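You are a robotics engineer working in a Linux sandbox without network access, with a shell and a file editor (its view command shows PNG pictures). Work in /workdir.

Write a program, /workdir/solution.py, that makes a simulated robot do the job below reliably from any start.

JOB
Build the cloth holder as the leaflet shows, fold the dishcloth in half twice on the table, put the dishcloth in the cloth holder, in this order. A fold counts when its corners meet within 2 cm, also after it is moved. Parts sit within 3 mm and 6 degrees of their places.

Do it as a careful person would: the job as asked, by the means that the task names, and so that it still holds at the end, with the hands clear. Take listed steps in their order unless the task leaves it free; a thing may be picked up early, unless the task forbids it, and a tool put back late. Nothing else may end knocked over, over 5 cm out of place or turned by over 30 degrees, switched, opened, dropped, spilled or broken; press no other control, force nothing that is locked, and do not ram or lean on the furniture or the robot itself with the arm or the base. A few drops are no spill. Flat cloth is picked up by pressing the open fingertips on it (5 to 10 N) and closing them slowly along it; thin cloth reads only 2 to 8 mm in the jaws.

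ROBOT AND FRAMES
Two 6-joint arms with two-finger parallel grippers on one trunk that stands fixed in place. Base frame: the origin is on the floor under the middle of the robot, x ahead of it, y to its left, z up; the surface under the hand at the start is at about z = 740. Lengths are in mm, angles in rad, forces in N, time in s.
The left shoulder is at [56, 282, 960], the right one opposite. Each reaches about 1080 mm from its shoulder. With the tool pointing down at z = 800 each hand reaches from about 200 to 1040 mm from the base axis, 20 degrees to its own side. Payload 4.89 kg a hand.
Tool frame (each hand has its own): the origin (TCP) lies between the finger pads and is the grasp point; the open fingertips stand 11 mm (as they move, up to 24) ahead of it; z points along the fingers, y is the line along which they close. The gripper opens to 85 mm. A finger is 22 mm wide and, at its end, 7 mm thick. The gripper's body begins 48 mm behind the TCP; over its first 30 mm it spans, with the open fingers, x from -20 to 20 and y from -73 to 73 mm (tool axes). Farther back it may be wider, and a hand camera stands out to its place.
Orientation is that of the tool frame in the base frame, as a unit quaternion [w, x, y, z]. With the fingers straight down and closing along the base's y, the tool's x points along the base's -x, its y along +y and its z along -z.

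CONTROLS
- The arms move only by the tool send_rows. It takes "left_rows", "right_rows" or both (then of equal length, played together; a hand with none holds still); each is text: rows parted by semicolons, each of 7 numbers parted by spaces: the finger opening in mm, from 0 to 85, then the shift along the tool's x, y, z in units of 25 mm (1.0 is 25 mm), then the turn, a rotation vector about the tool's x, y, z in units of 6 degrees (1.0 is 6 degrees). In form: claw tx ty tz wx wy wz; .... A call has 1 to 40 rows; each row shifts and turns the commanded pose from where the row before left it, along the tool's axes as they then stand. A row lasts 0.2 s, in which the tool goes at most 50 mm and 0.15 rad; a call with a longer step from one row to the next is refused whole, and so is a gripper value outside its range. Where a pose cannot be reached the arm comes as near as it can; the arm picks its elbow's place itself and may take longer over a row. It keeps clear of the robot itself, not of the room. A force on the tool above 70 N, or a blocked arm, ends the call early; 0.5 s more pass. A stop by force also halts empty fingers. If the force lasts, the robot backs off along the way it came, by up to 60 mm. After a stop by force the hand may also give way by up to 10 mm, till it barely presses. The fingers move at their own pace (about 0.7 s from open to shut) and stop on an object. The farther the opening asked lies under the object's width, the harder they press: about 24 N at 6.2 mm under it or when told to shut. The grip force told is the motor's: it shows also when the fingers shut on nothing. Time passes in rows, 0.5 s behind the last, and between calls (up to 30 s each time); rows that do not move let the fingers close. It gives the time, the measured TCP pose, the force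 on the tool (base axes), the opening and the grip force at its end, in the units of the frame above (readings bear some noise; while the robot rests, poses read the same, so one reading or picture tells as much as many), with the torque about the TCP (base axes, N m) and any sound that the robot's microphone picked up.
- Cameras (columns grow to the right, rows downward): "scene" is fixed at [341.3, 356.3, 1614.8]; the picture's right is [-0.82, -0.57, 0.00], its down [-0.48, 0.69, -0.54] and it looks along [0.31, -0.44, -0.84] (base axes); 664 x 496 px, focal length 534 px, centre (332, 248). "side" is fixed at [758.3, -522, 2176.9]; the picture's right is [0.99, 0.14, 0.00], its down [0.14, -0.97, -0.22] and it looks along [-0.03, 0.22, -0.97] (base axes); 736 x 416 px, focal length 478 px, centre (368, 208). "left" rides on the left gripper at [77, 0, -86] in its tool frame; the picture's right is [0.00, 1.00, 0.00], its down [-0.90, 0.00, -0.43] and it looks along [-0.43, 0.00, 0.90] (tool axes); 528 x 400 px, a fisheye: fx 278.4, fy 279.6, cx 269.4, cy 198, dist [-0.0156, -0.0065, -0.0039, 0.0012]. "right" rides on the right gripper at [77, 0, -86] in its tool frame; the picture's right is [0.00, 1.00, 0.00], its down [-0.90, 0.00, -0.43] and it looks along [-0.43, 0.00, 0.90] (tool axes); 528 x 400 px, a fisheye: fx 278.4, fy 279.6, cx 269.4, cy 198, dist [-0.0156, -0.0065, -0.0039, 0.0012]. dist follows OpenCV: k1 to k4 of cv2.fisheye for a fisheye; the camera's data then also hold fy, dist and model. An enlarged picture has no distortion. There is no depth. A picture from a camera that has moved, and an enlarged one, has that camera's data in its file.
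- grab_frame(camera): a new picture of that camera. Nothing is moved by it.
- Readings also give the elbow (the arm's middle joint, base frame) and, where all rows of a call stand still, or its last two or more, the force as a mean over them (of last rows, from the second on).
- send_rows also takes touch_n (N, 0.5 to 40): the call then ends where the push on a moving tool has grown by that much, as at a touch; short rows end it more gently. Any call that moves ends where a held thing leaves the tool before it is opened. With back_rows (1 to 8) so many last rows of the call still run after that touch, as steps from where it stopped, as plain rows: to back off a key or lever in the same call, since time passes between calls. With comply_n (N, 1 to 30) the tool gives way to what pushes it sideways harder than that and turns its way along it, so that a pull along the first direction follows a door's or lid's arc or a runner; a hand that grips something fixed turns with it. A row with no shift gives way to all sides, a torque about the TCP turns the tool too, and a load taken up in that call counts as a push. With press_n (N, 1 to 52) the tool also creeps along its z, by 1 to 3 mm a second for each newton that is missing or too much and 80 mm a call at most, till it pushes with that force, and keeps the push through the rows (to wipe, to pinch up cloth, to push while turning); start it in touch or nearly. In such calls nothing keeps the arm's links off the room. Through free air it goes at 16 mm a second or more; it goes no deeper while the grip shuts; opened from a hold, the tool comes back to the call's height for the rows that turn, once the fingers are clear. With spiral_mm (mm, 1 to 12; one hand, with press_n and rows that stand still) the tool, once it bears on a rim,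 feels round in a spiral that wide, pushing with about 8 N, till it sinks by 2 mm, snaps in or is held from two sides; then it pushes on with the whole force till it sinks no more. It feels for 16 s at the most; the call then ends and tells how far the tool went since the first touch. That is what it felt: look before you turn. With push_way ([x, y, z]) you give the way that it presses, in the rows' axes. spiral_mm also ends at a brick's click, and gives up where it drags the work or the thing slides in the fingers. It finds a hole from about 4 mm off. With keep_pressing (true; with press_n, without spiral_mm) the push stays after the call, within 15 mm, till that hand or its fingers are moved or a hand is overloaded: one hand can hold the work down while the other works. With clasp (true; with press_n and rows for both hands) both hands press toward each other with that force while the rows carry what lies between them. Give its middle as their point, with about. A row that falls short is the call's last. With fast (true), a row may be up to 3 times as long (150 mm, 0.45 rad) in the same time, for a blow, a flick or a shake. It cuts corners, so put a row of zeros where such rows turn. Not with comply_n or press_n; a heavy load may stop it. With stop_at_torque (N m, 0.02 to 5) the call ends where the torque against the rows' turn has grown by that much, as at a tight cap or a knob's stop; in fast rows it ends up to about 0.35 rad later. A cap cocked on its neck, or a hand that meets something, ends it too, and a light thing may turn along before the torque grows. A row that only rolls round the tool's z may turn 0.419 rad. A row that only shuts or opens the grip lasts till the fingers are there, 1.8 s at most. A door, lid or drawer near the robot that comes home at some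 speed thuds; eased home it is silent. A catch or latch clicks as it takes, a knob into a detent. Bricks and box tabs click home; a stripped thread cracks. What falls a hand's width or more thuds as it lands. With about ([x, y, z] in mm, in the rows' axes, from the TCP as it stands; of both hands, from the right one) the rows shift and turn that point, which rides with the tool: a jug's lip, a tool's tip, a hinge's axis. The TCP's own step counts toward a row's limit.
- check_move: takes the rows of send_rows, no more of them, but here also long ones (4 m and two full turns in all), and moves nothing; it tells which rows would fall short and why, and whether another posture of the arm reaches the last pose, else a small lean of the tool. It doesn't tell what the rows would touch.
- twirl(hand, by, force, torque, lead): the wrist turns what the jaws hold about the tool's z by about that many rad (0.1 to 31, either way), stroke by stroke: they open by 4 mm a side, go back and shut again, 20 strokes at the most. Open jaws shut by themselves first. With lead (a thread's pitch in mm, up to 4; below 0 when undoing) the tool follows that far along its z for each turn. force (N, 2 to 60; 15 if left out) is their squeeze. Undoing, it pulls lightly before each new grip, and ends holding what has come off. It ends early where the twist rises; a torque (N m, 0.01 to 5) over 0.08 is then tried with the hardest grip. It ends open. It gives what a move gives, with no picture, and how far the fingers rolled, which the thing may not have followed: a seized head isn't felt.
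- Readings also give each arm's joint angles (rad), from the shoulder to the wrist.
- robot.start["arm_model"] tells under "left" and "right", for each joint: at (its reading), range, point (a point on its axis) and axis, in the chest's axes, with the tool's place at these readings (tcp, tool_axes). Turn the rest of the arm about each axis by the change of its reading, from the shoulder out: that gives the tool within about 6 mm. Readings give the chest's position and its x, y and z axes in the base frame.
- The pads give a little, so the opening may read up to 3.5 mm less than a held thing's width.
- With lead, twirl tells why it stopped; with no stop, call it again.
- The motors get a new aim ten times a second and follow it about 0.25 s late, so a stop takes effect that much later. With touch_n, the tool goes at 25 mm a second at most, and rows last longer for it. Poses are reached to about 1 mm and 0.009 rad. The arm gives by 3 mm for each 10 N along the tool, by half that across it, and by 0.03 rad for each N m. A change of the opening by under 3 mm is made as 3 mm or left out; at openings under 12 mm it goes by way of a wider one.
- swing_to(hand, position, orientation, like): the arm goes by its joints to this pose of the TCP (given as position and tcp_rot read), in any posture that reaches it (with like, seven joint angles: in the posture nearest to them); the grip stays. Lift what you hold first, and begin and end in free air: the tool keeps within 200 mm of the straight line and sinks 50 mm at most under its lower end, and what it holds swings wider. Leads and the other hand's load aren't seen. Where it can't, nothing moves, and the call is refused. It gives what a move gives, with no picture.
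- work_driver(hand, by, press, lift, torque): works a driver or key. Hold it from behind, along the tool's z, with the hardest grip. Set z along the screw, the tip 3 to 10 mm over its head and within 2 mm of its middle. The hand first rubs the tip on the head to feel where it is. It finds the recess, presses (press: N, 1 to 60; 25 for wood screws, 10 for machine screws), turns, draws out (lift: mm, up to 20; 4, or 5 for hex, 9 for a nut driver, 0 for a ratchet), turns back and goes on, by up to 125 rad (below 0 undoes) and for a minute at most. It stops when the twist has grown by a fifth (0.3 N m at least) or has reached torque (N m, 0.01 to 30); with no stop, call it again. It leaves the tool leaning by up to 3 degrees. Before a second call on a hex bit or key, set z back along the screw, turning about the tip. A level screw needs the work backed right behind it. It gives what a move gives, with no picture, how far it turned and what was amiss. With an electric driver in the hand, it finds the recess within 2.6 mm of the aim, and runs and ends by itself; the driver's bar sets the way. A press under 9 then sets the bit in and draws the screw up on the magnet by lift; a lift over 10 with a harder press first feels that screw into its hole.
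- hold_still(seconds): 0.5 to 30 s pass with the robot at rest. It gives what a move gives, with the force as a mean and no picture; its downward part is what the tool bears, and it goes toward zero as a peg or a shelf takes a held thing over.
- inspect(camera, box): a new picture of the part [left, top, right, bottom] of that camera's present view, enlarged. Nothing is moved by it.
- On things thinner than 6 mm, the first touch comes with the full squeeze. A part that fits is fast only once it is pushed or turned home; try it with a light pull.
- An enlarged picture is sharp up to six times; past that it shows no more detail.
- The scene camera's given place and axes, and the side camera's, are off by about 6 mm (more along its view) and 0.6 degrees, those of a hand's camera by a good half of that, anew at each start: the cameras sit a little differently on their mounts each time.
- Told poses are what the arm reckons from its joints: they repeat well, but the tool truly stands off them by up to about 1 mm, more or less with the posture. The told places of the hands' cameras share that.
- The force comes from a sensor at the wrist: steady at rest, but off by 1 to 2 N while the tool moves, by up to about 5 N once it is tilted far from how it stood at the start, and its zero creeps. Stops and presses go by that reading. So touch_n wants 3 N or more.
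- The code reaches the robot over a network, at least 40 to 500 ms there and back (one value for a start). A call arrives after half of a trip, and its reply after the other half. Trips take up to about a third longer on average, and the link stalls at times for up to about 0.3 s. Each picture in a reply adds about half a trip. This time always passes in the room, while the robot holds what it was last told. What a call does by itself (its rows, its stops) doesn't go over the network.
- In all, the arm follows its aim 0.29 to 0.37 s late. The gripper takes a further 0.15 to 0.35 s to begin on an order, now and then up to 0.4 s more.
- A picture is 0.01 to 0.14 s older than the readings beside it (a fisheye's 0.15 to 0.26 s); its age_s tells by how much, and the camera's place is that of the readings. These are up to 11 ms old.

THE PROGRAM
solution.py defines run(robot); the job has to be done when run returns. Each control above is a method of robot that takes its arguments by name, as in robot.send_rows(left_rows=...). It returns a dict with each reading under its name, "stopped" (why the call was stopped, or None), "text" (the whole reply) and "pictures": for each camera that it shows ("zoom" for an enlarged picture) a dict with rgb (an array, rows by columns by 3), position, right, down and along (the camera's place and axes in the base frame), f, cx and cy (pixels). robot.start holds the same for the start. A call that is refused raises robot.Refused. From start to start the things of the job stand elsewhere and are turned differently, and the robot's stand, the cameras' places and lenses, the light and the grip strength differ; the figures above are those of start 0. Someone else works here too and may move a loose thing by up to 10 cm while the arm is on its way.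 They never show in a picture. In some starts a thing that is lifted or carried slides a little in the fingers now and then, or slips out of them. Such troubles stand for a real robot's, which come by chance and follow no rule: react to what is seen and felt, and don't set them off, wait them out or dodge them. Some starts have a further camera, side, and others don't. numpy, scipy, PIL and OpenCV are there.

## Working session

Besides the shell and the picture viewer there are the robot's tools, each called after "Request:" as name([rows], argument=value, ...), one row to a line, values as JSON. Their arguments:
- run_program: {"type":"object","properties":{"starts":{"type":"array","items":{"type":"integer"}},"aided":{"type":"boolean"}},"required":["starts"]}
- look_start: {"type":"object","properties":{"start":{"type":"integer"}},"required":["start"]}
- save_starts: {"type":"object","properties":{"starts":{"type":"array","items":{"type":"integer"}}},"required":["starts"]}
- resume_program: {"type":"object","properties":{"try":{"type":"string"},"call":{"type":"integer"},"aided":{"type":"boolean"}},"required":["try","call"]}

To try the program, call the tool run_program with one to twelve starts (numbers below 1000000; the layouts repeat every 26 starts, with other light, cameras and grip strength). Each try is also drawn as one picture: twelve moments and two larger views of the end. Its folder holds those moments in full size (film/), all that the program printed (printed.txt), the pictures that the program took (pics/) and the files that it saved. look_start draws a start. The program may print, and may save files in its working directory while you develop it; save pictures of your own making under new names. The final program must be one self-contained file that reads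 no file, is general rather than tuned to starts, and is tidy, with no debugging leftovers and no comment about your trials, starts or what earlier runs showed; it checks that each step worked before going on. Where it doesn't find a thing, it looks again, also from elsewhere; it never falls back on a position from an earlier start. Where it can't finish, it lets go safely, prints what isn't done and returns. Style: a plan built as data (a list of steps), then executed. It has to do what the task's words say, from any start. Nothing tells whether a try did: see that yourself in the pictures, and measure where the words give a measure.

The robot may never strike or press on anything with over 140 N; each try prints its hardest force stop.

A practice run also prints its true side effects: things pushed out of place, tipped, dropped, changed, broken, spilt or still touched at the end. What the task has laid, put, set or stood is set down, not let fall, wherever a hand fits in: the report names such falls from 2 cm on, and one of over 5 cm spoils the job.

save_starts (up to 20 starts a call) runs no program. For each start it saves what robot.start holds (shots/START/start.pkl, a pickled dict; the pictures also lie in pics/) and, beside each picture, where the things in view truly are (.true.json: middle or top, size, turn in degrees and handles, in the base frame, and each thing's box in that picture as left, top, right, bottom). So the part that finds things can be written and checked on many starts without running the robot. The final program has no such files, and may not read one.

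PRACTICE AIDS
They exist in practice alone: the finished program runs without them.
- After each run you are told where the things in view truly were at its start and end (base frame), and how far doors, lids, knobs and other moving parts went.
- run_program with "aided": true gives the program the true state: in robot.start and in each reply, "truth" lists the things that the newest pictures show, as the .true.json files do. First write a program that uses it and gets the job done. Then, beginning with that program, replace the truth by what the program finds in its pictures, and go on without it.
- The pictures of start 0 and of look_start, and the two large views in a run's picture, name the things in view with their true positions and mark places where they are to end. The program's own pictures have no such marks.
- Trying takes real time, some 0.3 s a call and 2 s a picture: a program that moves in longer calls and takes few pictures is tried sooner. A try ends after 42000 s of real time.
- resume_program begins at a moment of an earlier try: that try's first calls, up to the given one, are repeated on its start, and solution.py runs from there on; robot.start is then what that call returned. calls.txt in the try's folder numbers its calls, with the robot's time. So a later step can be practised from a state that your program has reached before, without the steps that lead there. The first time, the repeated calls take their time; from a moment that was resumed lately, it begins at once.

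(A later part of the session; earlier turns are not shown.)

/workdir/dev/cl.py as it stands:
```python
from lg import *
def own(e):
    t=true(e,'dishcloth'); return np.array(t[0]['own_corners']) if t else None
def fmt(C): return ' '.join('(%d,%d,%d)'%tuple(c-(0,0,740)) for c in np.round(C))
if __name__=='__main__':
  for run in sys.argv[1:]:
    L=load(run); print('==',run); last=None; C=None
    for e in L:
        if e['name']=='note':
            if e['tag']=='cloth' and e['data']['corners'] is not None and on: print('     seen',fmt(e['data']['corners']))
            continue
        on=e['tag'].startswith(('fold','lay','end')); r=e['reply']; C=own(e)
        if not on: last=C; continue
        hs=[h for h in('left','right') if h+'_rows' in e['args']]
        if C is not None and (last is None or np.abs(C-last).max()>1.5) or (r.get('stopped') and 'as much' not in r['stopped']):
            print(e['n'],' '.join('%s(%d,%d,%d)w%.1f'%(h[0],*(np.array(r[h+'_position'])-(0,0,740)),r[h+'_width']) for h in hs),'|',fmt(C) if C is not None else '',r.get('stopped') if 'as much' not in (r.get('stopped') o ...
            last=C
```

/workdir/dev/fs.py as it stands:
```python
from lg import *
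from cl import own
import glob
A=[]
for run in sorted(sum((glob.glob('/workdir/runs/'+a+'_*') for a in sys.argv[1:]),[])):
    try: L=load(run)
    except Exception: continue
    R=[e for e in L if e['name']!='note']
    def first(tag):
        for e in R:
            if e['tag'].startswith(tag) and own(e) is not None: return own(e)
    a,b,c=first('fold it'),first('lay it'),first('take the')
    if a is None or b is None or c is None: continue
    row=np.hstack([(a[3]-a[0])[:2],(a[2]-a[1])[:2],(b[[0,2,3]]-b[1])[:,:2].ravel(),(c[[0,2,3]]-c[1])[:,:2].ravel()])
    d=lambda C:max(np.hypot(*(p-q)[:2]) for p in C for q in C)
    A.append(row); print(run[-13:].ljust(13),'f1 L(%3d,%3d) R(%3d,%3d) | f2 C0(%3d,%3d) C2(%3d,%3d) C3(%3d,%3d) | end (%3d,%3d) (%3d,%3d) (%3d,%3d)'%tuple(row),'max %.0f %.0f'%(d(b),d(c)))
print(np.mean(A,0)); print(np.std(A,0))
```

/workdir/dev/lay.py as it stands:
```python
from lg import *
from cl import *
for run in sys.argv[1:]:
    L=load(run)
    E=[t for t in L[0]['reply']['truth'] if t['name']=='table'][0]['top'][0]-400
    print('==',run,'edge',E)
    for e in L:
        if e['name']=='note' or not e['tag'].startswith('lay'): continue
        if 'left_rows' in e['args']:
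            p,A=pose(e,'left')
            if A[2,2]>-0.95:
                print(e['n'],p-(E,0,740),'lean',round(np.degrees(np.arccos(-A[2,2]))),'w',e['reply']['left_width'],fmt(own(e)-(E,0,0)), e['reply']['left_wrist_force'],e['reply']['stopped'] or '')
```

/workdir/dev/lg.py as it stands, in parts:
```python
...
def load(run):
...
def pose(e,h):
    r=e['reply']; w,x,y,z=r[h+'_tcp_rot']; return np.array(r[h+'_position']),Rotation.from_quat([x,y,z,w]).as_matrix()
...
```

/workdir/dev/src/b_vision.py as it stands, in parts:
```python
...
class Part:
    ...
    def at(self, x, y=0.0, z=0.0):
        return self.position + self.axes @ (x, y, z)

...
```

Request:
run_program(starts=[84,95,52,57,58,59,70,93], aided=true)

```text
start 84: the program ran to its end; ended at 333 s after 134 calls; force stops 0; side effects: none; picture: runs/039_start84/film.png
truly, at the start (base frame, mm): cloth holder middle [657.0, 115.0, 754.0], turned -79.0 degrees; corner post middle [530.0, -303.0, 784.0], turned -91.0 degrees; corner post middle [590.0, -304.0, 784.0], turned -91.0 degrees; corner post middle [650.0, -305.0, 784.0], turned -91.0 degrees; corner post middle [710.0, -306.0, 784.0], turned -91.0 degrees; holder rail middle [559.0, -481.0, 757.0], turned 84.0 degrees; holder rail middle [618.0, -420.0, 757.0], turned -91.0 degrees; holder rail middle [619.0, -365.0, 757.0], turned -91.0 degrees; dishcloth middle [656.0, -79.0, 749.0], its own corners [[505.0, 72.0, 743.0], [498.0, -219.0, 745.0], [801.0, -230.0, 743.0], [803.0, 63.0, 770.0]], 100% lying open; table top [845.0, -90.0, 740.0], turned 90.0 degrees; cloth holder top [657.0, 115.0, 754.0], turned -79.0 degrees; rail board middle [619.0, -390.0, 750.0], turned -91.0 degrees; red t-shirt middle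 [745.0, 617.0, 742.0], its own corners (two of the hem, then the upper outer ends) [[578.0, 385.0, 742.0], [911.0, 385.0, 742.0], [997.0, 731.0, 743.0], [492.0, 731.0, 743.0]], the middle of its top edge [745.0, 819.0, 742.0], 100% lying open
truly, at the end (base frame, mm): cloth holder middle [607.0, 234.0, 754.0], turned -91.0 degrees; corner post middle [530.0, -303.0, 784.0], turned -91.0 degrees; corner post middle [590.0, -304.0, 784.0], turned -91.0 degrees; corner post middle [650.0, -305.0, 784.0], turned -91.0 degrees; corner post middle [710.0, -306.0, 784.0], turned -91.0 degrees; holder rail middle [559.0, -481.0, 757.0], turned 84.0 degrees; holder rail middle [618.0, -420.0, 757.0], turned -91.0 degrees; holder rail middle [619.0, -365.0, 757.0], turned -91.0 degrees; dishcloth middle [600.0, 236.0, 769.0], its own corners [[526.0, 176.0, 776.0], [525.0, 177.0, 757.0], [520.0, 174.0, 764.0], [530.0, 161.0, 766.0]], 26% lying open; table top [845.0, -90.0, 740.0], turned 90.0 degrees; cloth holder top [607.0, 234.0, 754.0], turned -91.0 degrees; red t-shirt middle [745.0, 617.0, 742.0], its own corners (two of the hem, then the upper outer ends) [[578.0, 385.0, 742.0], [911.0, 385.0, 742.0], [997.0, 731.0, 743.0], [492.0, 731.0, 743.0]], the middle of its top edge [745.0, 819.0, 742.0], 100% lying open; rail board middle [619.0, -390.0, 750.0], turned -91.0 degrees
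wall 1089

start 95: the program ran to its end; ended at 266 s after 99 calls; force stops 0; side effects: none; picture: runs/039_start95/film.png
truly, at the start (base frame, mm): cloth holder middle [869.0, 203.0, 754.0], turned -94.0 degrees; corner post middle [712.0, -346.0, 784.0], turned -95.0 degrees; corner post middle [772.0, -352.0, 784.0], turned -95.0 degrees; corner post middle [832.0, -357.0, 784.0], turned -95.0 degrees; corner post middle [891.0, -362.0, 784.0], turned -95.0 degrees; holder rail middle [737.0, -608.0, 753.0], turned -140.0 degrees; holder rail middle [792.0, -469.0, 757.0], turned -95.0 degrees; holder rail middle [796.0, -414.0, 757.0], turned -95.0 degrees; dishcloth middle [806.0, -131.0, 743.0], its own corners [[651.0, 27.0, 743.0], [648.0, -275.0, 745.0], [952.0, -283.0, 743.0], [954.0, 19.0, 743.0]], 100% lying open; table top [995.0, -140.0, 740.0], turned 90.0 degrees; cloth holder top [869.0, 203.0, 754.0], turned -94.0 degrees; rail board middle [794.0, -439.0, 750.0], turned -95.0 degrees
truly, at the end (base frame, mm): cloth holder middle [743.0, 183.0, 754.0], turned -89.0 degrees; corner post middle [712.0, -346.0, 784.0], turned -95.0 degrees; corner post middle [772.0, -352.0, 784.0], turned -95.0 degrees; corner post middle [832.0, -357.0, 784.0], turned -95.0 degrees; corner post middle [891.0, -362.0, 784.0], turned -95.0 degrees; holder rail middle [737.0, -608.0, 753.0], turned -140.0 degrees; holder rail middle [792.0, -469.0, 757.0], turned -95.0 degrees; holder rail middle [796.0, -414.0, 757.0], turned -95.0 degrees; dishcloth middle [740.0, 179.0, 769.0], its own corners [[664.0, 119.0, 777.0], [692.0, 104.0, 757.0], [670.0, 108.0, 761.0], [680.0, 97.0, 766.0]], 25% lying open; table top [995.0, -140.0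, 740.0], turned 90.0 degrees; cloth holder top [743.0, 183.0, 754.0], turned -89.0 degrees
wall 658

start 52: the program ran to its end; ended at 299 s after 111 calls; force stops 0; side effects: none; picture: runs/039_start52/film.png
truly, at the start (base frame, mm): cloth holder middle [757.0, 80.0, 754.0], turned -110.0 degrees; corner post middle [640.0, -364.0, 784.0], turned -89.0 degrees; corner post middle [700.0, -363.0, 784.0], turned -89.0 degrees; corner post middle [760.0, -362.0, 784.0], turned -89.0 degrees; corner post middle [820.0, -361.0, 784.0], turned -89.0 degrees; holder rail middle [685.0, -599.0, 754.0], turned 52.0 degrees; holder rail middle [732.0, -478.0, 757.0], turned -89.0 degrees; holder rail middle [731.0, -423.0, 757.0], turned -89.0 degrees; dishcloth middle [756.0, -130.0, 748.0], its own corners [[605.0, 18.0, 783.0], [600.0, -272.0, 745.0], [903.0, -280.0, 743.0], [896.0, 17.0, 743.0]], 99% lying open; table top [945.0, -140.0, 740.0], turned 90.0 degrees; cloth holder top [757.0, 80.0, 754.0], turned -110.0 degrees; rail board middle [731.0, -448.0, 750.0], turned -89.0 degrees
truly, at the end (base frame, mm): cloth holder middle [705.0, 190.0, 754.0], turned -87.0 degrees; corner post middle [640.0, -364.0, 784.0], turned -89.0 degrees; corner post middle [700.0, -363.0, 784.0], turned -89.0 degrees; corner post middle [760.0, -362.0, 784.0], turned -89.0 degrees; corner post middle [820.0, -361.0, 784.0], turned -89.0 degrees; holder rail middle [685.0, -599.0, 754.0], turned 52.0 degrees; holder rail middle [732.0, -478.0, 757.0], turned -89.0 degrees; holder rail middle [731.0, -423.0, 757.0], turned -89.0 degrees; dishcloth middle [700.0, 191.0, 769.0], its own corners [[621.0, 127.0, 776.0], [626.0, 128.0, 757.0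], [623.0, 122.0, 763.0], [625.0, 120.0, 768.0]], 25% lying open; table top [945.0, -140.0, 740.0], turned 90.0 degrees; cloth holder top [705.0, 190.0, 754.0], turned -87.0 degrees; rail board middle [731.0, -448.0, 750.0], turned -89.0 degrees
wall 763

start 57: the program ran to its end; ended at 257 s after 104 calls; force stops 0; side effects: none; picture: runs/039_start57/film.png
truly, at the start (base frame, mm): cloth holder middle [629.0, 216.0, 754.0], turned -74.0 degrees; corner post middle [555.0, -305.0, 784.0], turned -90.0 degrees; corner post middle [615.0, -305.0, 784.0], turned -90.0 degrees; corner post middle [675.0, -305.0, 784.0], turned -90.0 degrees; corner post middle [735.0, -305.0, 784.0], turned -90.0 degrees; holder rail middle [588.0, -518.0, 755.0], turned 59.0 degrees; holder rail middle [645.0, -420.0, 757.0], turned -90.0 degrees; holder rail middle [645.0, -365.0, 757.0], turned -90.0 degrees; dishcloth middle [655.0, -81.0, 743.0], its own corners [[497.0, 74.0, 743.0], [499.0, -225.0, 745.0], [802.0, -232.0, 743.0], [800.0, 70.0, 743.0]], 100% lying open; table top [845.0, -90.0, 740.0], turned 90.0 degrees; cloth holder top [629.0, 216.0, 754.0], turned -74.0 degrees; rail board middle [645.0, -390.0, 750.0], turned -90.0 degrees
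truly, at the end (base frame, mm): cloth holder middle [618.0, 240.0, 754.0], turned -87.0 degrees; corner post middle [555.0, -305.0, 784.0], turned -90.0 degrees; corner post middle [615.0, -305.0, 784.0], turned -90.0 degrees; corner post middle [675.0, -305.0, 784.0], turned -90.0 degrees; corner post middle [735.0, -305.0, 784.0], turned -90.0 degrees; holder rail middle [588.0, -518.0, 755.0], turned 59.0 degrees; holder rail middle [645.0, -420.0, 757.0], turned -90.0 degrees; holder rail middle [645.0, -365.0, 757.0], turned -90.0 degrees; dishcloth middle [618.0, 238.0, 771.0], its own corners [[542.0, 174.0, 772.0], [555.0, 173.0, 757.0], [546.0, 170.0, 762.0], [550.0, 166.0, 766.0]], 25% lying open; table top [845.0, -90.0, 740.0], turned 90.0 degrees; cloth holder top [618.0, 240.0, 754.0], turned -87.0 degrees; red t-shirt middle [745.0, 616.0, 742.0], its own corners (two of the hem, then the upper outer ends) [[579.0, 384.0, 742.0], [911.0, 384.0, 742.0], [997.0, 731.0, 743.0], [493.0, 731.0, 743.0]], the middle of its top edge [745.0, 819.0, 742.0], 100% lying open; rail board middle [645.0, -390.0, 750.0], turned -90.0 degrees
wall 716

start 58: the program ran to its end; ended at 263 s after 107 calls; force stops 0; side effects: none; picture: runs/039_start58/film.png
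truly, at the start (base frame, mm): cloth holder middle [657.0, 115.0, 754.0], turned -79.0 degrees; corner post middle [530.0, -303.0, 784.0], turned -91.0 degrees; corner post middle [590.0, -304.0, 784.0], turned -91.0 degrees; corner post middle [650.0, -305.0, 784.0], turned -91.0 degrees; corner post middle [710.0, -306.0, 784.0], turned -91.0 degrees; holder rail middle [559.0, -481.0, 757.0], turned 84.0 degrees; holder rail middle [618.0, -420.0, 757.0], turned -91.0 degrees; holder rail middle [619.0, -365.0, 757.0], turned -91.0 degrees; dishcloth middle [656.0, -79.0, 749.0], its own corners [[505.0, 72.0, 743.0], [498.0, -219.0, 745.0], [801.0, -230.0, 743.0], [803.0, 63.0, 770.0]], 100% lying open; table top [845.0, -90.0, 740.0], turned 90.0 degrees; cloth holder top [657.0, 115.0, 754.0], turned -79.0 degrees; rail board middle [619.0, -390.0, 750.0], turned -91.0 degrees
truly, at the end (base frame, mm): cloth holder middle [603.0, 234.0, 754.0], turned -92.0 degrees; corner post middle [530.0, -303.0, 784.0], turned -91.0 degrees; corner post middle [590.0, -304.0, 784.0], turned -91.0 degrees; corner post middle [650.0, -305.0, 784.0], turned -91.0 degrees; corner post middle [710.0, -306.0, 784.0], turned -91.0 degrees; holder rail middle [559.0, -481.0, 757.0], turned 84.0 degrees; holder rail middle [618.0, -420.0, 757.0], turned -91.0 degrees; holder rail middle [619.0, -365.0, 757.0], turned -91.0 degrees; dishcloth middle [591.0, 232.0, 767.0], its own corners [[519.0, 177.0, 778.0], [507.0, 172.0, 757.0], [509.0, 169.0, 763.0], [518.0, 165.0, 768.0]], 26% lying open; table top [845.0, -90.0, 740.0], turned 90.0 degrees; cloth holder top [603.0, 234.0, 754.0], turned -92.0 degrees; red t-shirt middle [745.0, 617.0, 742.0], its own corners (two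 of the hem, then the upper outer ends) [[578.0, 385.0, 742.0], [911.0, 385.0, 742.0], [997.0, 731.0, 743.0], [492.0, 731.0, 743.0]], the middle of its top edge [745.0, 819.0, 742.0], 100% lying open; rail board middle [619.0, -390.0, 750.0], turned -91.0 degrees
wall 767

start 59: the program ran to its end; ended at 290 s after 114 calls; force stops 0; side effects: none; picture: runs/039_start59/film.png
truly, at the start (base frame, mm): cloth holder middle [769.0, 314.0, 755.0], turned -68.0 degrees; corner post middle [663.0, -203.0, 784.0], turned -93.0 degrees; corner post middle [723.0, -206.0, 784.0], turned -93.0 degrees; corner post middle [783.0, -209.0, 784.0], turned -93.0 degrees; corner post middle [843.0, -211.0, 784.0], turned -93.0 degrees; holder rail middle [720.0, -462.0, 753.0], turned -152.0 degrees; holder rail middle [747.0, -322.0, 757.0], turned -93.0 degrees; holder rail middle [731.0, -247.0, 757.0], turned -98.0 degrees; dishcloth middle [755.0, 19.0, 743.0], its own corners [[601.0, 178.0, 743.0], [598.0, -124.0, 745.0], [902.0, -133.0, 743.0], [902.0, 170.0, 743.0]], 100% lying open; table top [945.0, 10.0, 740.0], turned 90.0 degrees; cloth holder top [769.0, 314.0, 755.0], turned -68.0 degrees; rail board middle [749.0, -292.0, 750.0], turned -93.0 degrees
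truly, at the end (base frame, mm): cloth holder middle [703.0, 341.0, 754.0], turned -88.0 degrees; corner post middle [663.0, -203.0, 784.0], turned -93.0 degrees; corner post middle [723.0, -206.0, 784.0], turned -93.0 degrees; corner post middle [783.0, -209.0, 784.0], turned -93.0 degrees; corner post middle [843.0, -211.0, 784.0], turned -93.0 degrees; holder rail middle [720.0, -462.0, 753.0], turned -152.0 degrees; holder rail middle [747.0, -322.0, 757.0], turned -93.0 degrees; holder rail middle [731.0, -247.0, 757.0], turned -98.0 degrees; dishcloth middle [698.0, 342.0, 767.0], its own corners [[621.0, 280.0, 776.0], [637.0, 264.0, 757.0], [629.0, 265.0, 763.0], [632.0, 269.0, 769.0]], 26% lying open; table top [945.0, 10.0, 740.0], turned 90.0 degrees; cloth holder top [703.0, 341.0, 754.0], turned -88.0 degrees
wall 769

start 70: the program ran to its end; ended at 252 s after 92 calls; force stops 0; side effects: none; picture: runs/039_start70/film.png
truly, at the start (base frame, mm): cloth holder middle [639.0, 103.0, 755.0], turned -107.0 degrees; corner post middle [555.0, -405.0, 784.0], turned -90.0 degrees; corner post middle [615.0, -405.0, 784.0], turned -90.0 degrees; corner post middle [675.0, -405.0, 784.0], turned -90.0 degrees; corner post middle [735.0, -405.0, 784.0], turned -90.0 degrees; holder rail middle [634.0, -672.0, 747.0], turned -57.0 degrees; holder rail middle [645.0, -520.0, 757.0], turned -90.0 degrees; holder rail middle [645.0, -465.0, 757.0], turned -90.0 degrees; dishcloth middle [657.0, -180.0, 743.0], its own corners [[506.0, -21.0, 743.0], [499.0, -323.0, 745.0], [801.0, -331.0, 743.0], [804.0, -30.0, 743.0]], 100% lying open; table top [845.0, -190.0, 740.0], turned 90.0 degrees; cloth holder top [639.0, 103.0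, 755.0], turned -107.0 degrees; rail board middle [645.0, -490.0, 750.0], turned -90.0 degrees
truly, at the end (base frame, mm): cloth holder middle [610.0, 140.0, 754.0], turned -91.0 degrees; corner post middle [555.0, -405.0, 784.0], turned -90.0 degrees; corner post middle [615.0, -405.0, 784.0], turned -90.0 degrees; corner post middle [675.0, -405.0, 784.0], turned -90.0 degrees; corner post middle [735.0, -405.0, 784.0], turned -90.0 degrees; holder rail middle [634.0, -672.0, 747.0], turned -57.0 degrees; holder rail middle [645.0, -520.0, 757.0], turned -90.0 degrees; holder rail middle [645.0, -465.0, 757.0], turned -90.0 degrees; dishcloth middle [602.0, 128.0, 768.0], its own corners [[530.0, 74.0, 774.0], [530.0, 66.0, 757.0], [529.0, 63.0, 763.0], [550.0, 31.0, 759.0]], 28% lying open; table top [845.0, -190.0, 740.0], turned 90.0 degrees; cloth holder top [610.0, 140.0, 754.0], turned -91.0 degrees; rail board middle [645.0, -490.0, 750.0], turned -90.0 degrees; red t-shirt middle [745.0, 517.0, 742.0], its own corners (two of the hem, then the upper outer ends) [[578.0, 285.0, 742.0], [911.0, 285.0, 742.0], [997.0, 631.0, 743.0], [492.0, 631.0, 743.0]], the middle of its top edge [745.0, 719.0, 742.0], 100% lying open
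wall 642

start 93: the program ran to its end; ended at 256 s after 93 calls; force stops 0; side effects: none; picture: runs/039_start93/film.png
truly, at the start (base frame, mm): cloth holder middle [780.0, 251.0, 754.0], turned -94.0 degrees; corner post middle [655.0, -305.0, 784.0], turned -90.0 degrees; corner post middle [715.0, -305.0, 784.0], turned -90.0 degrees; corner post middle [775.0, -305.0, 784.0], turned -90.0 degrees; corner post middle [835.0, -305.0, 784.0], turned -90.0 degrees; holder rail middle [688.0, -530.0, 747.0], turned -99.0 degrees; holder rail middle [745.0, -420.0, 757.0], turned -90.0 degrees; holder rail middle [779.0, -357.0, 757.0], turned -97.0 degrees; dishcloth middle [756.0, -81.0, 743.0], its own corners [[601.0, 78.0, 743.0], [598.0, -224.0, 745.0], [902.0, -233.0, 743.0], [904.0, 69.0, 743.0]], 100% lying open; table top [945.0, -90.0, 740.0], turned 90.0 degrees; cloth holder top [780.0, 251.0, 754.0], turned -94.0 degrees; rail board middle [745.0, -390.0, 750.0], turned -90.0 degrees
truly, at the end (base frame, mm): cloth holder middle [704.0, 235.0, 754.0], turned -89.0 degrees; corner post middle [655.0, -305.0, 784.0], turned -90.0 degrees; corner post middle [715.0, -305.0, 784.0], turned -90.0 degrees; corner post middle [775.0, -305.0, 784.0], turned -90.0 degrees; corner post middle [835.0, -305.0, 784.0], turned -90.0 degrees; holder rail middle [688.0, -530.0, 747.0], turned -99.0 degrees; holder rail middle [745.0, -420.0, 757.0], turned -90.0 degrees; holder rail middle [779.0, -357.0, 757.0], turned -97.0 degrees; dishcloth middle [700.0, 236.0, 769.0], its own corners [[621.0, 176.0, 774.0], [625.0, 174.0, 757.0], [618.0, 170.0, 763.0], [626.0, 166.0, 767.0]], 26% lying open; table top [945.0, -90.0, 740.0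], turned 90.0 degrees; cloth holder top [704.0, 235.0, 754.0], turned -89.0 degrees
wall 632
```

```bash
cd /workdir/dev; python fs.py 039
```

```text
s/039_start52 f1 L( -2,-12) R(  3, -5) | f2 C0(  5, -1) C2(  3, -5) C3(  2, -5) | end ( -5, -1) ( -3, -6) ( -1, -8) max 6 8
s/039_start57 f1 L(  1,-10) R(  3, -1) | f2 C0(  2,  4) C2(  2,  0) C3(  5, -4) | end (-13,  1) ( -9, -3) ( -5, -7) max 9 13
s/039_start58 f1 L(-10,-16) R(  1,  2) | f2 C0( 16, 11) C2(  1,  2) C3(  8,  0) | end ( 12,  5) (  2, -3) ( 11, -7) max 19 13
s/039_start59 f1 L(  3, -7) R(  2,  2) | f2 C0( -1, 11) C2(  1,  1) C3(  5,  3) | end (-16, 16) ( -8,  1) ( -5,  5) max 11 23
s/039_start70 f1 L( -2, -8) R( -3,  0) | f2 C0(  8, 13) C2( -3, -1) C3( 17,-30) | end (  0,  8) ( -1, -3) ( 20,-35) max 44 47
s/039_start84 f1 L( -4, -9) R(  0,  1) | f2 C0(  8,  4) C2( -2,  0) C3(  5,-10) | end (  1, -1) ( -5, -3) (  5,-16) max 14 17
s/039_start93 f1 L( -1,-12) R(  1, -3) | f2 C0(  8,  3) C2(  0, -3) C3(  9, -6) | end ( -4,  2) ( -7, -4) (  1, -8) max 11 11
s/039_start95 f1 L(  2, -7) R(  2,  2) | f2 C0( -3, 14) C2(  0,  2) C3(  8, -9) | end (-28, 15) (-22,  4) (-12, -7) max 25 32
[ -1.6 -10.1   1.1  -0.2   5.4   7.4   0.2  -0.5   7.4  -7.6  -6.6   5.6  -6.6  -2.1   1.8 -10.4]
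[ 3.8  2.9  1.8  2.4  5.7  5.2  1.9  2.3  4.2  9.4 11.4  6.4  6.8  2.9  9.5 10.7]
```

```bash
cd /workdir/dev; python f3.py 039; python cl.py 039_start70 039_start95 039_start59 039_start58| grep -v seen; python lay.py 039_start95 039_start59 039_start57
```

```text
039_start52   74.4  -15.0   75.4  -14.3   64.5   67.4   70.1  -26.3   67.4   62.9   -2.7   -2.0    9.2    6.8   -0.3   -1.0   20.0    5.0   -1.0
039_start57   72.7  -16.5   73.3  -15.9   71.0   67.0   73.4  -26.1   71.3   66.7   -2.0    1.1    8.8    7.5   -0.5   -1.2   22.0    2.0    4.0
039_start58   70.7  -18.1   71.1  -17.7   66.2   68.6   59.9  -27.7   66.6   71.0    6.7   -9.6   10.8    8.4   -1.2   -1.4   18.0   15.7   11.4
039_start59   71.3  -18.2   71.8  -18.3   70.3   67.8   73.1  -25.4   70.8   69.4   -2.3    3.0   11.6   10.7    0.2    0.1   20.0   -1.0   11.0
039_start70   71.0  -17.6   72.0  -17.6   68.4   66.6   68.5  -25.2   64.8   64.8   -3.7   -2.1    6.0    4.4    0.6   -0.7   20.0    8.2   12.9
039_start84   71.1  -15.0   71.6  -14.9   70.0   67.5   67.8  -24.8   68.3   66.7    0.6   -4.2    8.4    7.5   -0.2   -2.6   22.1    8.1    3.8
039_start93   70.1  -15.3   71.1  -15.1   69.8   68.2   68.0  -26.3   69.7   64.9    1.7   -1.1    8.7    7.5   -1.1   -0.9   20.0    8.0    2.9
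039_start95   72.0  -19.2   73.4  -19.4   73.3   67.9   76.4  -25.5   74.4   70.3   -2.0    1.9    9.6    7.0   -0.1    2.4   20.0   -2.7   14.1
[10] [1.28, 6.0] 3.7847917443810717
[10, 6] [-0.24, -1.3, 95.83] 1.0430081608074038
[10, 6, 11] [-0.26, -1.11, -0.27, 82.09] 0.9903091185380156
[10, 6, 11, 12, 13, 14] [-0.09, -1.04, -0.14, -0.88, 0.14, -1.17, 84.01] 0.09290684670154688
[7, 9] [1.63, 1.48, -49.64] 3.4190594661742097
[7, 9, 10] [0.35, 1.67, -0.52, -95.89] 3.2597659681201394
[7, 9, 10, 12, 13] [-1.17, 2.42, -0.69, -1.86, -0.19, -167.42] 2.3216437867475586
== 039_start70
43 r(492,-180,19)w70.4 | (451,-27,3) (450,-330,5) (754,-331,3) (753,-32,3) 
49 l(737,-52,27)w8.0 r(739,-305,27)w7.6 | (468,-29,3) (472,-331,5) (743,-330,4) (740,-33,6) 
50 l(487,-57,38)w4.0 r(500,-305,38)w4.0 | (468,-29,3) (472,-331,5) (515,-328,22) (499,-39,22) 
51 l(487,-57,38)w30.0 r(499,-305,39)w30.0 | (468,-29,3) (472,-331,5) (482,-327,42) (476,-41,37) 
52 l(434,-58,104)w30.0 r(447,-304,104)w30.0 | (468,-29,3) (472,-331,3) (469,-331,10) (466,-37,13) 
60 r(536,-53,29)w6.0 | (486,-23,3) (471,-311,3) (468,-311,10) (487,-18,9) 
61 r(536,-278,47)w4.4 | (481,-234,40) (471,-311,4) (468,-312,9) (480,-246,45) 
62 r(536,-278,47)w35.2 | (480,-238,50) (471,-311,4) (468,-312,10) (487,-327,54) 
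63 r(537,-331,111)w35.2 | (479,-298,20) (471,-311,3) (468,-312,9) (488,-341,3) 
71 r(549,-225,30)w70.4 | (478,-296,22) (470,-309,3) (467,-309,9) (487,-339,3) 
73 r(500,-171,30)w70.4 | (427,-240,23) (421,-252,-5) (416,-252,3) (436,-282,-1) 
75 r(541,-170,234)w70.4 | (427,-240,21) (421,-252,-4) (416,-252,3) (436,-282,-1) 
84 l(438,-198,29)w9.6 | (444,-240,40) (427,-247,15) (428,-250,25) (441,-285,16) 
85 l(654,117,220)w9.2 | (663,77,233) (645,70,211) (646,67,218) (650,32,206) 
86 l(543,119,46)w9.2 | (550,78,57) (536,69,34) (535,67,42) (550,31,40) 
87 l(557,119,60)w50.0 | (543,73,51) (533,69,29) (532,66,36) (549,32,27) 
88 l(507,119,91)w49.6 | (530,74,34) (530,66,17) (529,63,23) (550,31,19) 
== 039_start95
50 r(632,-143,19)w70.4 | (586,6,3) (593,-296,5) (897,-294,3) (890,7,3) 
56 l(876,-12,27)w6.4 r(880,-273,27)w7.7 | (606,7,3) (612,-296,5) (885,-294,3) (878,4,6) 
57 l(623,-23,37)w5.8 r(640,-269,38)w4.5 | (606,6,3) (612,-296,5) (656,-289,20) (634,-4,23) 
58 l(623,-23,37)w29.4 r(640,-269,38)w30.4 | (606,6,3) (612,-296,5) (628,-290,41) (615,-3,30) 
59 l(571,-25,104)w29.4 r(588,-270,104)w30.4 | (606,6,3) (612,-296,5) (614,-294,14) (608,-1,14) 
67 r(682,-17,30)w9.6 | (625,20,14) (614,-278,5) (616,-276,14) (627,15,22) 
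68 r(685,-237,45)w7.0 | (614,-204,32) (614,-276,5) (615,-274,12) (622,-208,47) 
69 r(685,-237,45)w35.2 | (611,-212,47) (614,-276,5) (615,-274,11) (623,-282,27) 
70 r(686,-290,112)w35.2 | (611,-262,20) (614,-276,4) (614,-274,10) (622,-285,14) 
80 r(649,-130,30)w70.7 | (583,-202,21) (587,-216,4) (587,-214,10) (596,-224,15) 
91 l(588,-161,28)w9.3 | (594,-198,41) (584,-211,11) (589,-213,23) (594,-223,24) 
92 l(786,161,220)w9.3 | (791,125,233) (787,112,209) (789,110,216) (795,101,218) 
93 l(675,159,46)w9.3 | (680,123,59) (682,109,24) (677,108,40) (683,99,41) 
94 l(689,159,60)w49.9 | (676,117,55) (688,108,19) (675,108,33) (685,97,36) 
95 l(639,158,92)w49.9 | (664,119,37) (692,104,17) (670,108,21) (680,97,26) 
== 039_start59
59 r(595,20,20)w70.8 | (556,172,3) (553,-129,5) (856,-135,3) (855,165,3) 
65 r(590,20,20)w70.8 | (548,171,3) (546,-131,5) (850,-135,3) (848,164,3) 
71 l(832,142,27)w7.5 r(834,-111,27)w7.5 | (563,170,3) (565,-133,5) (838,-134,3) (835,162,6) 
72 l(583,139,40)w6.1 r(595,-105,38)w4.3 | (563,170,3) (565,-133,5) (612,-128,19) (596,158,25) 
73 l(583,139,40)w30.4 r(596,-105,37)w30.4 | (563,170,3) (565,-133,5) (616,-118,31) (574,158,36) 
74 l(531,139,103)w30.4 r(543,-105,104)w30.4 | (563,170,3) (564,-133,4) (566,-131,15) (566,163,13) 
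82 r(636,144,29)w11.6 | (579,185,16) (564,-113,4) (566,-112,15) (579,174,30) 
83 r(634,-77,45)w10.7 | (575,-37,56) (564,-113,4) (565,-111,14) (580,-99,42) 
84 r(634,-77,45)w34.8 | (566,-54,56) (564,-113,5) (565,-111,12) (572,-110,18) 
85 r(636,-129,112)w34.8 | (563,-102,21) (564,-113,4) (565,-112,9) (569,-110,15) 
95 r(599,28,30)w70.5 | (532,-41,21) (533,-53,3) (533,-51,8) (537,-49,14) 
106 l(538,-1,29)w9.6 | (541,-38,42) (530,-46,16) (536,-50,25) (540,-48,30) 
107 l(744,323,219)w9.6 | (749,287,232) (742,276,210) (746,274,218) (750,277,222) 
108 l(635,317,46)w9.6 | (640,281,59) (637,269,26) (636,268,43) (641,271,48) 
109 l(650,318,60)w49.6 | (637,278,59) (638,267,28) (634,268,41) (638,270,46) 
110 l(600,315,91)w49.6 | (621,280,36) (637,264,17) (629,265,23) (632,269,29) 
== 039_start58
58 r(492,-82,19)w70.8 | (453,68,3) (455,-232,5) (759,-235,3) (757,65,3) 
59 r(620,-84,354)w70.3 | (453,68,3) (452,-228,5) (756,-238,3) (756,65,3) 
64 l(741,42,27)w6.5 r(740,-212,27)w4.0 | (476,73,3) (472,-229,5) (742,-230,2) (744,59,1) 
65 l(488,37,39)w4.3 r(500,-202,39)w4.0 | (478,75,3) (471,-227,5) (515,-219,20) (505,54,18) 
66 l(488,37,39)w30.4 r(501,-202,38)w30.0 | (478,75,3) (471,-227,5) (486,-222,40) (487,58,36) 
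67 l(436,36,104)w30.4 r(449,-203,104)w30.0 | (478,75,3) (471,-227,4) (472,-225,11) (468,59,15) 
74 r(537,45,27)w49.9 | (478,75,3) (471,-227,4) (472,-225,11) (468,60,12) 
75 r(537,45,30)w10.8 | (501,79,19) (470,-209,4) (471,-207,11) (486,76,31) 
76 r(539,-171,47)w8.4 | (486,-139,40) (470,-209,4) (471,-207,10) (479,-171,57) 
77 r(539,-171,46)w34.8 | (483,-144,45) (470,-209,4) (471,-207,10) (483,-208,24) 
78 r(538,-223,112)w34.8 | (486,-198,24) (470,-209,3) (471,-207,9) (478,-209,15) 
88 r(500,-79,30)w70.8 | (430,-151,21) (418,-161,-8) (416,-159,1) (424,-161,10) 
90 r(541,-78,235)w70.8 | (428,-150,21) (418,-160,-9) (416,-159,0) (423,-161,8) 
98 l(440,-109,26)w66.5 | (430,-151,22) (415,-160,0) (415,-159,7) (422,-161,12) 
99 l(439,-109,28)w9.6 | (440,-149,39) (423,-154,21) (424,-156,28) (428,-159,31) 
100 l(646,211,221)w9.2 | (647,172,233) (629,167,214) (630,165,221) (635,162,223) 
101 l(536,215,45)w9.2 | (535,176,55) (518,173,38) (518,170,44) (523,167,46) 
102 l(550,215,59)w49.9 | (536,173,56) (514,174,37) (516,170,44) (523,167,45) 
103 l(501,216,92)w49.9 | (519,177,38) (507,172,17) (509,169,23) (518,165,28) 
== 039_start95 edge 595.0
87 [ -24.1 -160.8   15.7] lean 45 w 80.3 (-13,-202,20) (-9,-216,3) (-9,-214,9) (0,-224,14) [1.4, 1.4, 0.3] 
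88 [   0.3 -160.6   14.7] lean 45 w 80.3 (-13,-202,20) (-9,-216,3) (-9,-214,9) (0,-224,14) [1.7, 0.5, 1.0] 
89 [   0.3 -160.6   14.8] lean 45 w 66.6 (-13,-202,20) (-9,-216,3) (-9,-214,9) (0,-224,14) [2.2, 0.7, 0.9] 
90 [  -7.  -161.7   27.2] lean 45 w 66.6 (-13,-202,20) (-9,-216,3) (-9,-214,9) (0,-224,14) [2.2, 1.1, 0.8] 
91 [  -6.8 -161.6   28.9] lean 45 w 9.3 (-1,-198,41) (-11,-211,11) (-6,-213,23) (-1,-223,24) [3.2, 1.4, 4.3] 
92 [191.3 161.4 220.4] lean 45 w 9.3 (196,125,233) (192,112,209) (194,110,216) (200,101,218) [2.7, 1.2, 0.5] 
93 [ 80.3 159.6  46.6] lean 45 w 9.3 (85,123,59) (87,109,24) (82,108,40) (88,99,41) [2.5, 0.5, 2.6] 
94 [ 94.9 159.9  60.2] lean 45 w 49.9 (81,117,55) (93,108,19) (80,108,33) (90,97,36) [2.0, 1.1, 1.1] 
95 [ 44.3 158.6  92.5] lean 45 w 49.9 (69,119,37) (97,104,17) (75,108,21) (85,97,26) [2.2, 1.2, 1.6] 
== 039_start59 edge 545.0
102 [-23.1  -1.1  15.1] lean 45 w 80.3 (-14,-41,20) (-12,-53,2) (-12,-51,8) (-8,-49,14) [0.1, -1.0, 1.5] 
103 [ 0.8 -0.3 14.7] lean 45 w 80.3 (-14,-41,20) (-12,-53,2) (-12,-51,8) (-8,-49,14) [0.3, -0.7, 0.6] 
104 [ 1.3 -0.1 14.7] lean 45 w 66.4 (-14,-41,20) (-12,-53,2) (-12,-51,8) (-8,-49,14) [0.1, -0.6, 0.5] 
105 [-5.9 -1.4 27.4] lean 45 w 66.4 (-14,-41,20) (-12,-53,2) (-12,-51,8) (-8,-49,14) [0.6, -0.9, 0.6] 
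106 [-6.4 -1.3 29. ] lean 45 w 9.6 (-4,-38,42) (-15,-46,16) (-9,-50,25) (-5,-48,30) [-0.1, -0.7, 4.1] 
107 [199.4 323.2 219.6] lean 45 w 9.6 (204,287,232) (197,276,210) (201,274,218) (205,277,222) [0.1, -0.9, 0.1] 
108 [ 90.9 317.1  46.4] lean 45 w 9.6 (95,281,59) (92,269,26) (91,268,43) (96,271,48) [1.0, -1.3, 1.7] 
109 [105.  318.1  60. ] lean 45 w 49.6 (92,278,59) (93,267,28) (89,268,41) (93,270,46) [-0.3, -0.6, 0.7] 
110 [ 55.  315.9  91.8] lean 45 w 49.6 (76,280,36) (92,264,17) (84,265,23) (87,269,29) [0.7, -0.8, 0.7] 
== 039_start57 edge 445.0
92 [ -23.8 -109.8   16.8] lean 45 w 80.8 (-16,-150,19) (-16,-154,0) (-15,-155,6) (-12,-158,12) [0.4, 1.0, -1.1] 
93 [   0.8 -109.3   14.7] lean 45 w 80.8 (-16,-150,19) (-16,-154,0) (-15,-155,6) (-12,-158,12) [-0.5, 2.0, -1.4] 
94 [   0.8 -109.2   14.8] lean 45 w 65.5 (-16,-150,19) (-16,-154,0) (-15,-155,6) (-12,-158,12) [-0.3, 1.7, -1.1] 
95 [  -6.1 -108.8   26.6] lean 45 w 65.5 (-16,-150,19) (-16,-154,0) (-15,-155,6) (-12,-158,12) [-0.2, 1.3, -1.7] 
96 [  -6.3 -109.1   28.5] lean 45 w 9.2 (-10,-149,37) (-18,-145,16) (-16,-150,20) (-14,-155,27) [0.1, 1.0, 1.6] 
97 [218.4 219.3 220.3] lean 45 w 8.8 (217,179,229) (208,183,206) (210,178,211) (213,173,216) [0.5, 1.6, -1.3] 
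98 [108.6 213.5  46.4] lean 45 w 8.8 (107,174,56) (108,172,24) (101,171,36) (106,166,42) [0.8, 1.5, 0.4] 
99 [122.6 214.   59.6] lean 45 w 50.8 (106,171,51) (112,173,21) (104,170,32) (108,166,34) [-0.2, 1.6, -1.2] 
100 [ 72.5 212.1  91.5] lean 45 w 50.8 (97,174,32) (110,173,17) (101,170,22) (105,166,26) [0.7, 1.5, -1.9] 
```

```bash
cd /workdir/dev; cat > f7.py <<'EOF'
from lg import *
from cl import own
import glob
X=[]
for run in sorted(sum((glob.glob('/workdir/runs/'+a+'_*') for a in sys.argv[1:]),[])):
    try: L=load(run)
    except Exception: continue
    R=[e for e in L if e['name']!='note' and e['tag'].startswith('fold it')]
    i=[k for k,e in enumerate(R) if 'press_n' in e['args']]
    if not i: continue
    i=i[-1]; b=own(R[i-1]); P=[pose(e,'right') for e in R[i-2:i+4]]; C=[own(e) for e in R[i:i+4]]
    T=[p+24*A[:,2] for p,A in P]
    v=(b[0]-b[1])[:2]; v/=np.linalg.norm(v); u=np.array([v[1],-v[0]]); F=np.array([u,v])
    f=lambda d:F@d[:2]
    row=[R[i]['reply']['right_width'],R[i+1]['reply']['right_width'],*f(T[2]-b[0]),*f(b[3]-b[0]),P[1][0][2]-740,P[2][0][2]-740,*f(C[0][0]-T[2]),C[0][0][2]-740,*f(C[0][3]-T[2]),C[0][3][2]-740,*f(C[3][0]-T[4]),*f(C[3][3]-T[4]),*f(C[3][3]-C[3][0])]
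    X.append((row,run[-11:]))
for row,n in sorted(X): print(n,'w %4.1f %4.1f | at(%3.0f,%3.0f) f1(%3.0f,%3.0f) z %4.1f %4.1f | C0(%3.0f,%3.0f,%3.0f) C3(%3.0f,%3.0f,%3.0f) | C0-end(%3.0f,%3.0f) C3-end(%3.0f,%3.0f) d(%3.0f,%3.0f)'%tuple(row))
EOF
python f7.py 031 034 035 039
```

```text
039_start70 w  6.0  4.4 | at( 69,-26) f1( -2, -9) z 27.2 29.8 | C0(-50, 31,  3) C3(-49, 36,  9) | C0-end(-57,-32) C3-end(-49,-75) d(  8,-43)
034_start79 w  6.7  6.1 | at( 73,-28) f1(  2,-12) z 28.0 30.9 | C0(-52, 41,  3) C3(-61, 22, 34) | C0-end(-66,-51) C3-end(-63,-56) d(  3, -5)
034_start80 w  6.7  6.3 | at( 71,-28) f1(  1,-11) z 27.5 30.2 | C0(-51, 37, 18) C3(-62, 21, 36) | C0-end(-60,-51) C3-end(-63,-56) d( -3, -5)
034_start85 w  7.0  6.4 | at( 75,-24) f1(  4, -7) z 27.0 29.1 | C0(-58, 39, 15) C3(-59, 25, 35) | C0-end(-71,-44) C3-end(-66,-51) d(  5, -7)
034_start82 w  7.1  6.0 | at( 75,-26) f1(  3,-10) z 26.9 29.8 | C0(-55, 41, 12) C3(-61, 23, 38) | C0-end(-72,-45) C3-end(-67,-55) d(  5,-10)
031_start75 w  7.6  6.8 | at( 78,-24) f1(  7, -8) z 27.0 29.1 | C0(-55, 39, 16) C3(-52, 27, 37) | C0-end(-77,-42) C3-end(-69,-50) d(  7, -8)
031_start63 w  7.8  6.8 | at( 69,-25) f1( -3,-10) z 27.3 29.3 | C0(-51, 33, 18) C3(-62, 17, 37) | C0-end(-66,-43) C3-end(-68,-49) d( -2, -6)
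031_start62 w  8.0  7.2 | at( 73,-24) f1( -0, -9) z 26.4 28.9 | C0(-52, 41, 12) C3(-55, 34, 20) | C0-end(-73,-35) C3-end(-70,-52) d(  3,-17)
035_start89 w  8.1  6.8 | at( 72,-27) f1( -0,-10) z 27.1 29.6 | C0(-53, 37, 16) C3(-60, 23, 35) | C0-end(-63,-43) C3-end(-64,-48) d( -1, -5)
035_start84 w  8.1  7.2 | at( 66,-33) f1( -3,-12) z 27.1 29.1 | C0(-51, 41,  9) C3(-59, 34, 20) | C0-end(-61,-57) C3-end(-62,-66) d( -1, -9)
035_start91 w  8.3  7.2 | at( 67,-27) f1( -5,-12) z 27.0 29.4 | C0(-50, 28, 23) C3(-63, 17, 34) | C0-end(-61,-44) C3-end(-67,-48) d( -6, -4)
034_start94 w  8.3  7.7 | at( 69,-26) f1( -3,-12) z 26.8 29.3 | C0(-51, 32, 20) C3(-61, 17, 35) | C0-end(-57,-47) C3-end(-63,-50) d( -6, -3)
035_start90 w  8.4  6.8 | at( 70,-27) f1( -2,-10) z 27.8 30.1 | C0(-52, 34, 19) C3(-61, 21, 35) | C0-end(-63,-44) C3-end(-67,-49) d( -4, -5)
039_start84 w  8.4  7.5 | at( 68,-25) f1( -4, -9) z 26.4 29.0 | C0(-49, 32, 21) C3(-55, 22, 43) | C0-end(-63,-41) C3-end(-66,-55) d( -3,-14)
039_start93 w  8.7  7.5 | at( 67,-26) f1( -2,-12) z 27.2 29.5 | C0(-51, 33, 19) C3(-54, 16, 41) | C0-end(-62,-42) C3-end(-61,-51) d(  1, -9)
031_start67 w  8.7  7.5 | at( 73,-24) f1(  0, -9) z 27.3 29.7 | C0(-50, 42,  6) C3(-55, 23, 45) | C0-end(-73,-34) C3-end(-74,-46) d( -1,-12)
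034_start88 w  8.8  6.5 | at( 68,-27) f1( -4,-12) z 27.9 30.1 | C0(-51, 31, 22) C3(-53, 15, 50) | C0-end(-59,-45) C3-end(-60,-53) d( -1, -8)
039_start57 w  8.8  7.5 | at( 73,-26) f1(  1,-10) z 27.8 30.1 | C0(-55, 37, 19) C3(-59, 22, 37) | C0-end(-71,-41) C3-end(-68,-49) d(  3, -8)
039_start52 w  9.2  6.8 | at( 70,-26) f1( -2,-12) z 26.8 29.4 | C0(-52, 32, 22) C3(-52, 11, 54) | C0-end(-63,-44) C3-end(-66,-48) d( -3, -4)
039_start95 w  9.6  7.0 | at( 76,-25) f1(  3, -7) z 26.9 30.0 | C0(-57, 39, 14) C3(-55, 34, 22) | C0-end(-75,-36) C3-end(-64,-60) d( 11,-23)
034_start83 w  9.9  9.2 | at( 75,-25) f1(  1, -9) z 27.0 29.8 | C0(-52, 42, 11) C3(-54, 20, 49) | C0-end(-70,-43) C3-end(-66,-54) d(  4,-11)
031_start64 w 10.1  9.4 | at( 71,-26) f1( -1, -9) z 27.1 29.3 | C0(-50, 37,  9) C3(-57, 32, 18) | C0-end(-72,-37) C3-end(-70,-46) d(  2, -9)
035_start95 w 10.2  8.0 | at( 71,-27) f1( -2,-11) z 27.0 29.7 | C0(-53, 36, 20) C3(-61, 29, 27) | C0-end(-69,-43) C3-end(-67,-56) d(  2,-13)
031_start76 w 10.4  9.2 | at( 73,-26) f1(  2,-10) z 26.9 29.4 | C0(-54, 42, 11) C3(-56, 20, 43) | C0-end(-76,-39) C3-end(-71,-50) d(  5,-11)
035_start80 w 10.5  9.2 | at( 69,-28) f1( -2,-11) z 27.9 29.8 | C0(-49, 31, 25) C3(-59, 24, 30) | C0-end(-62,-40) C3-end(-65,-47) d( -3, -7)
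035_start81 w 10.7 10.0 | at( 66,-30) f1( -5,-12) z 26.8 29.7 | C0(-48, 31, 22) C3(-59, 24, 28) | C0-end(-62,-40) C3-end(-65,-48) d( -3, -8)
031_start71 w 10.8  8.1 | at( 72,-26) f1( -2,-10) z 26.4 28.7 | C0(-50, 41, 12) C3(-55, 26, 42) | C0-end(-74,-36) C3-end(-73,-48) d(  1,-12)
039_start58 w 10.8  8.4 | at( 60,-28) f1(-10,-15) z 27.8 30.5 | C0(-37, 32, 19) C3(-52, 29, 31) | C0-end(-52,-42) C3-end(-60,-53) d( -8,-11)
031_start77 w 10.9  7.6 | at( 70,-25) f1( -1,-10) z 27.4 29.9 | C0(-53, 37, 14) C3(-54, 23, 34) | C0-end(-66,-38) C3-end(-65,-47) d(  1, -9)
031_start68 w 11.1  8.4 | at( 75,-26) f1(  3, -9) z 27.8 29.8 | C0(-57, 41, 17) C3(-55, 21, 48) | C0-end(-74,-36) C3-end(-71,-48) d(  3,-12)
031_start74 w 11.2  8.3 | at( 74,-28) f1(  1,-10) z 27.3 29.5 | C0(-52, 42, 15) C3(-59, 32, 28) | C0-end(-76,-33) C3-end(-73,-46) d(  3,-13)
035_start86 w 11.2 10.4 | at( 65,-29) f1( -3,-12) z 26.9 29.1 | C0(-45, 31, 26) C3(-57, 22, 32) | C0-end(-61,-40) C3-end(-64,-45) d( -3, -5)
034_start87 w 11.2 10.9 | at( 70,-24) f1( -1, -8) z 26.8 29.4 | C0(-52, 37, 10) C3(-56, 30, 21) | C0-end(-65,-39) C3-end(-68,-45) d( -3, -6)
031_start61 w 11.5  6.8 | at( 67,-28) f1( -2,-11) z 27.1 29.7 | C0(-42, 33, 19) C3(-57, 26, 29) | C0-end(-58,-39) C3-end(-64,-46) d( -6, -7)
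039_start59 w 11.6 10.7 | at( 73,-25) f1(  3, -7) z 27.3 29.5 | C0(-57, 40, 16) C3(-57, 29, 30) | C0-end(-72,-38) C3-end(-66,-46) d(  6, -8)
031_start65 w 12.3 11.2 | at( 72,-28) f1( -0,-10) z 27.7 29.9 | C0(-53, 36, 20) C3(-58, 31, 26) | C0-end(-74,-41) C3-end(-72,-52) d(  2,-11)
```

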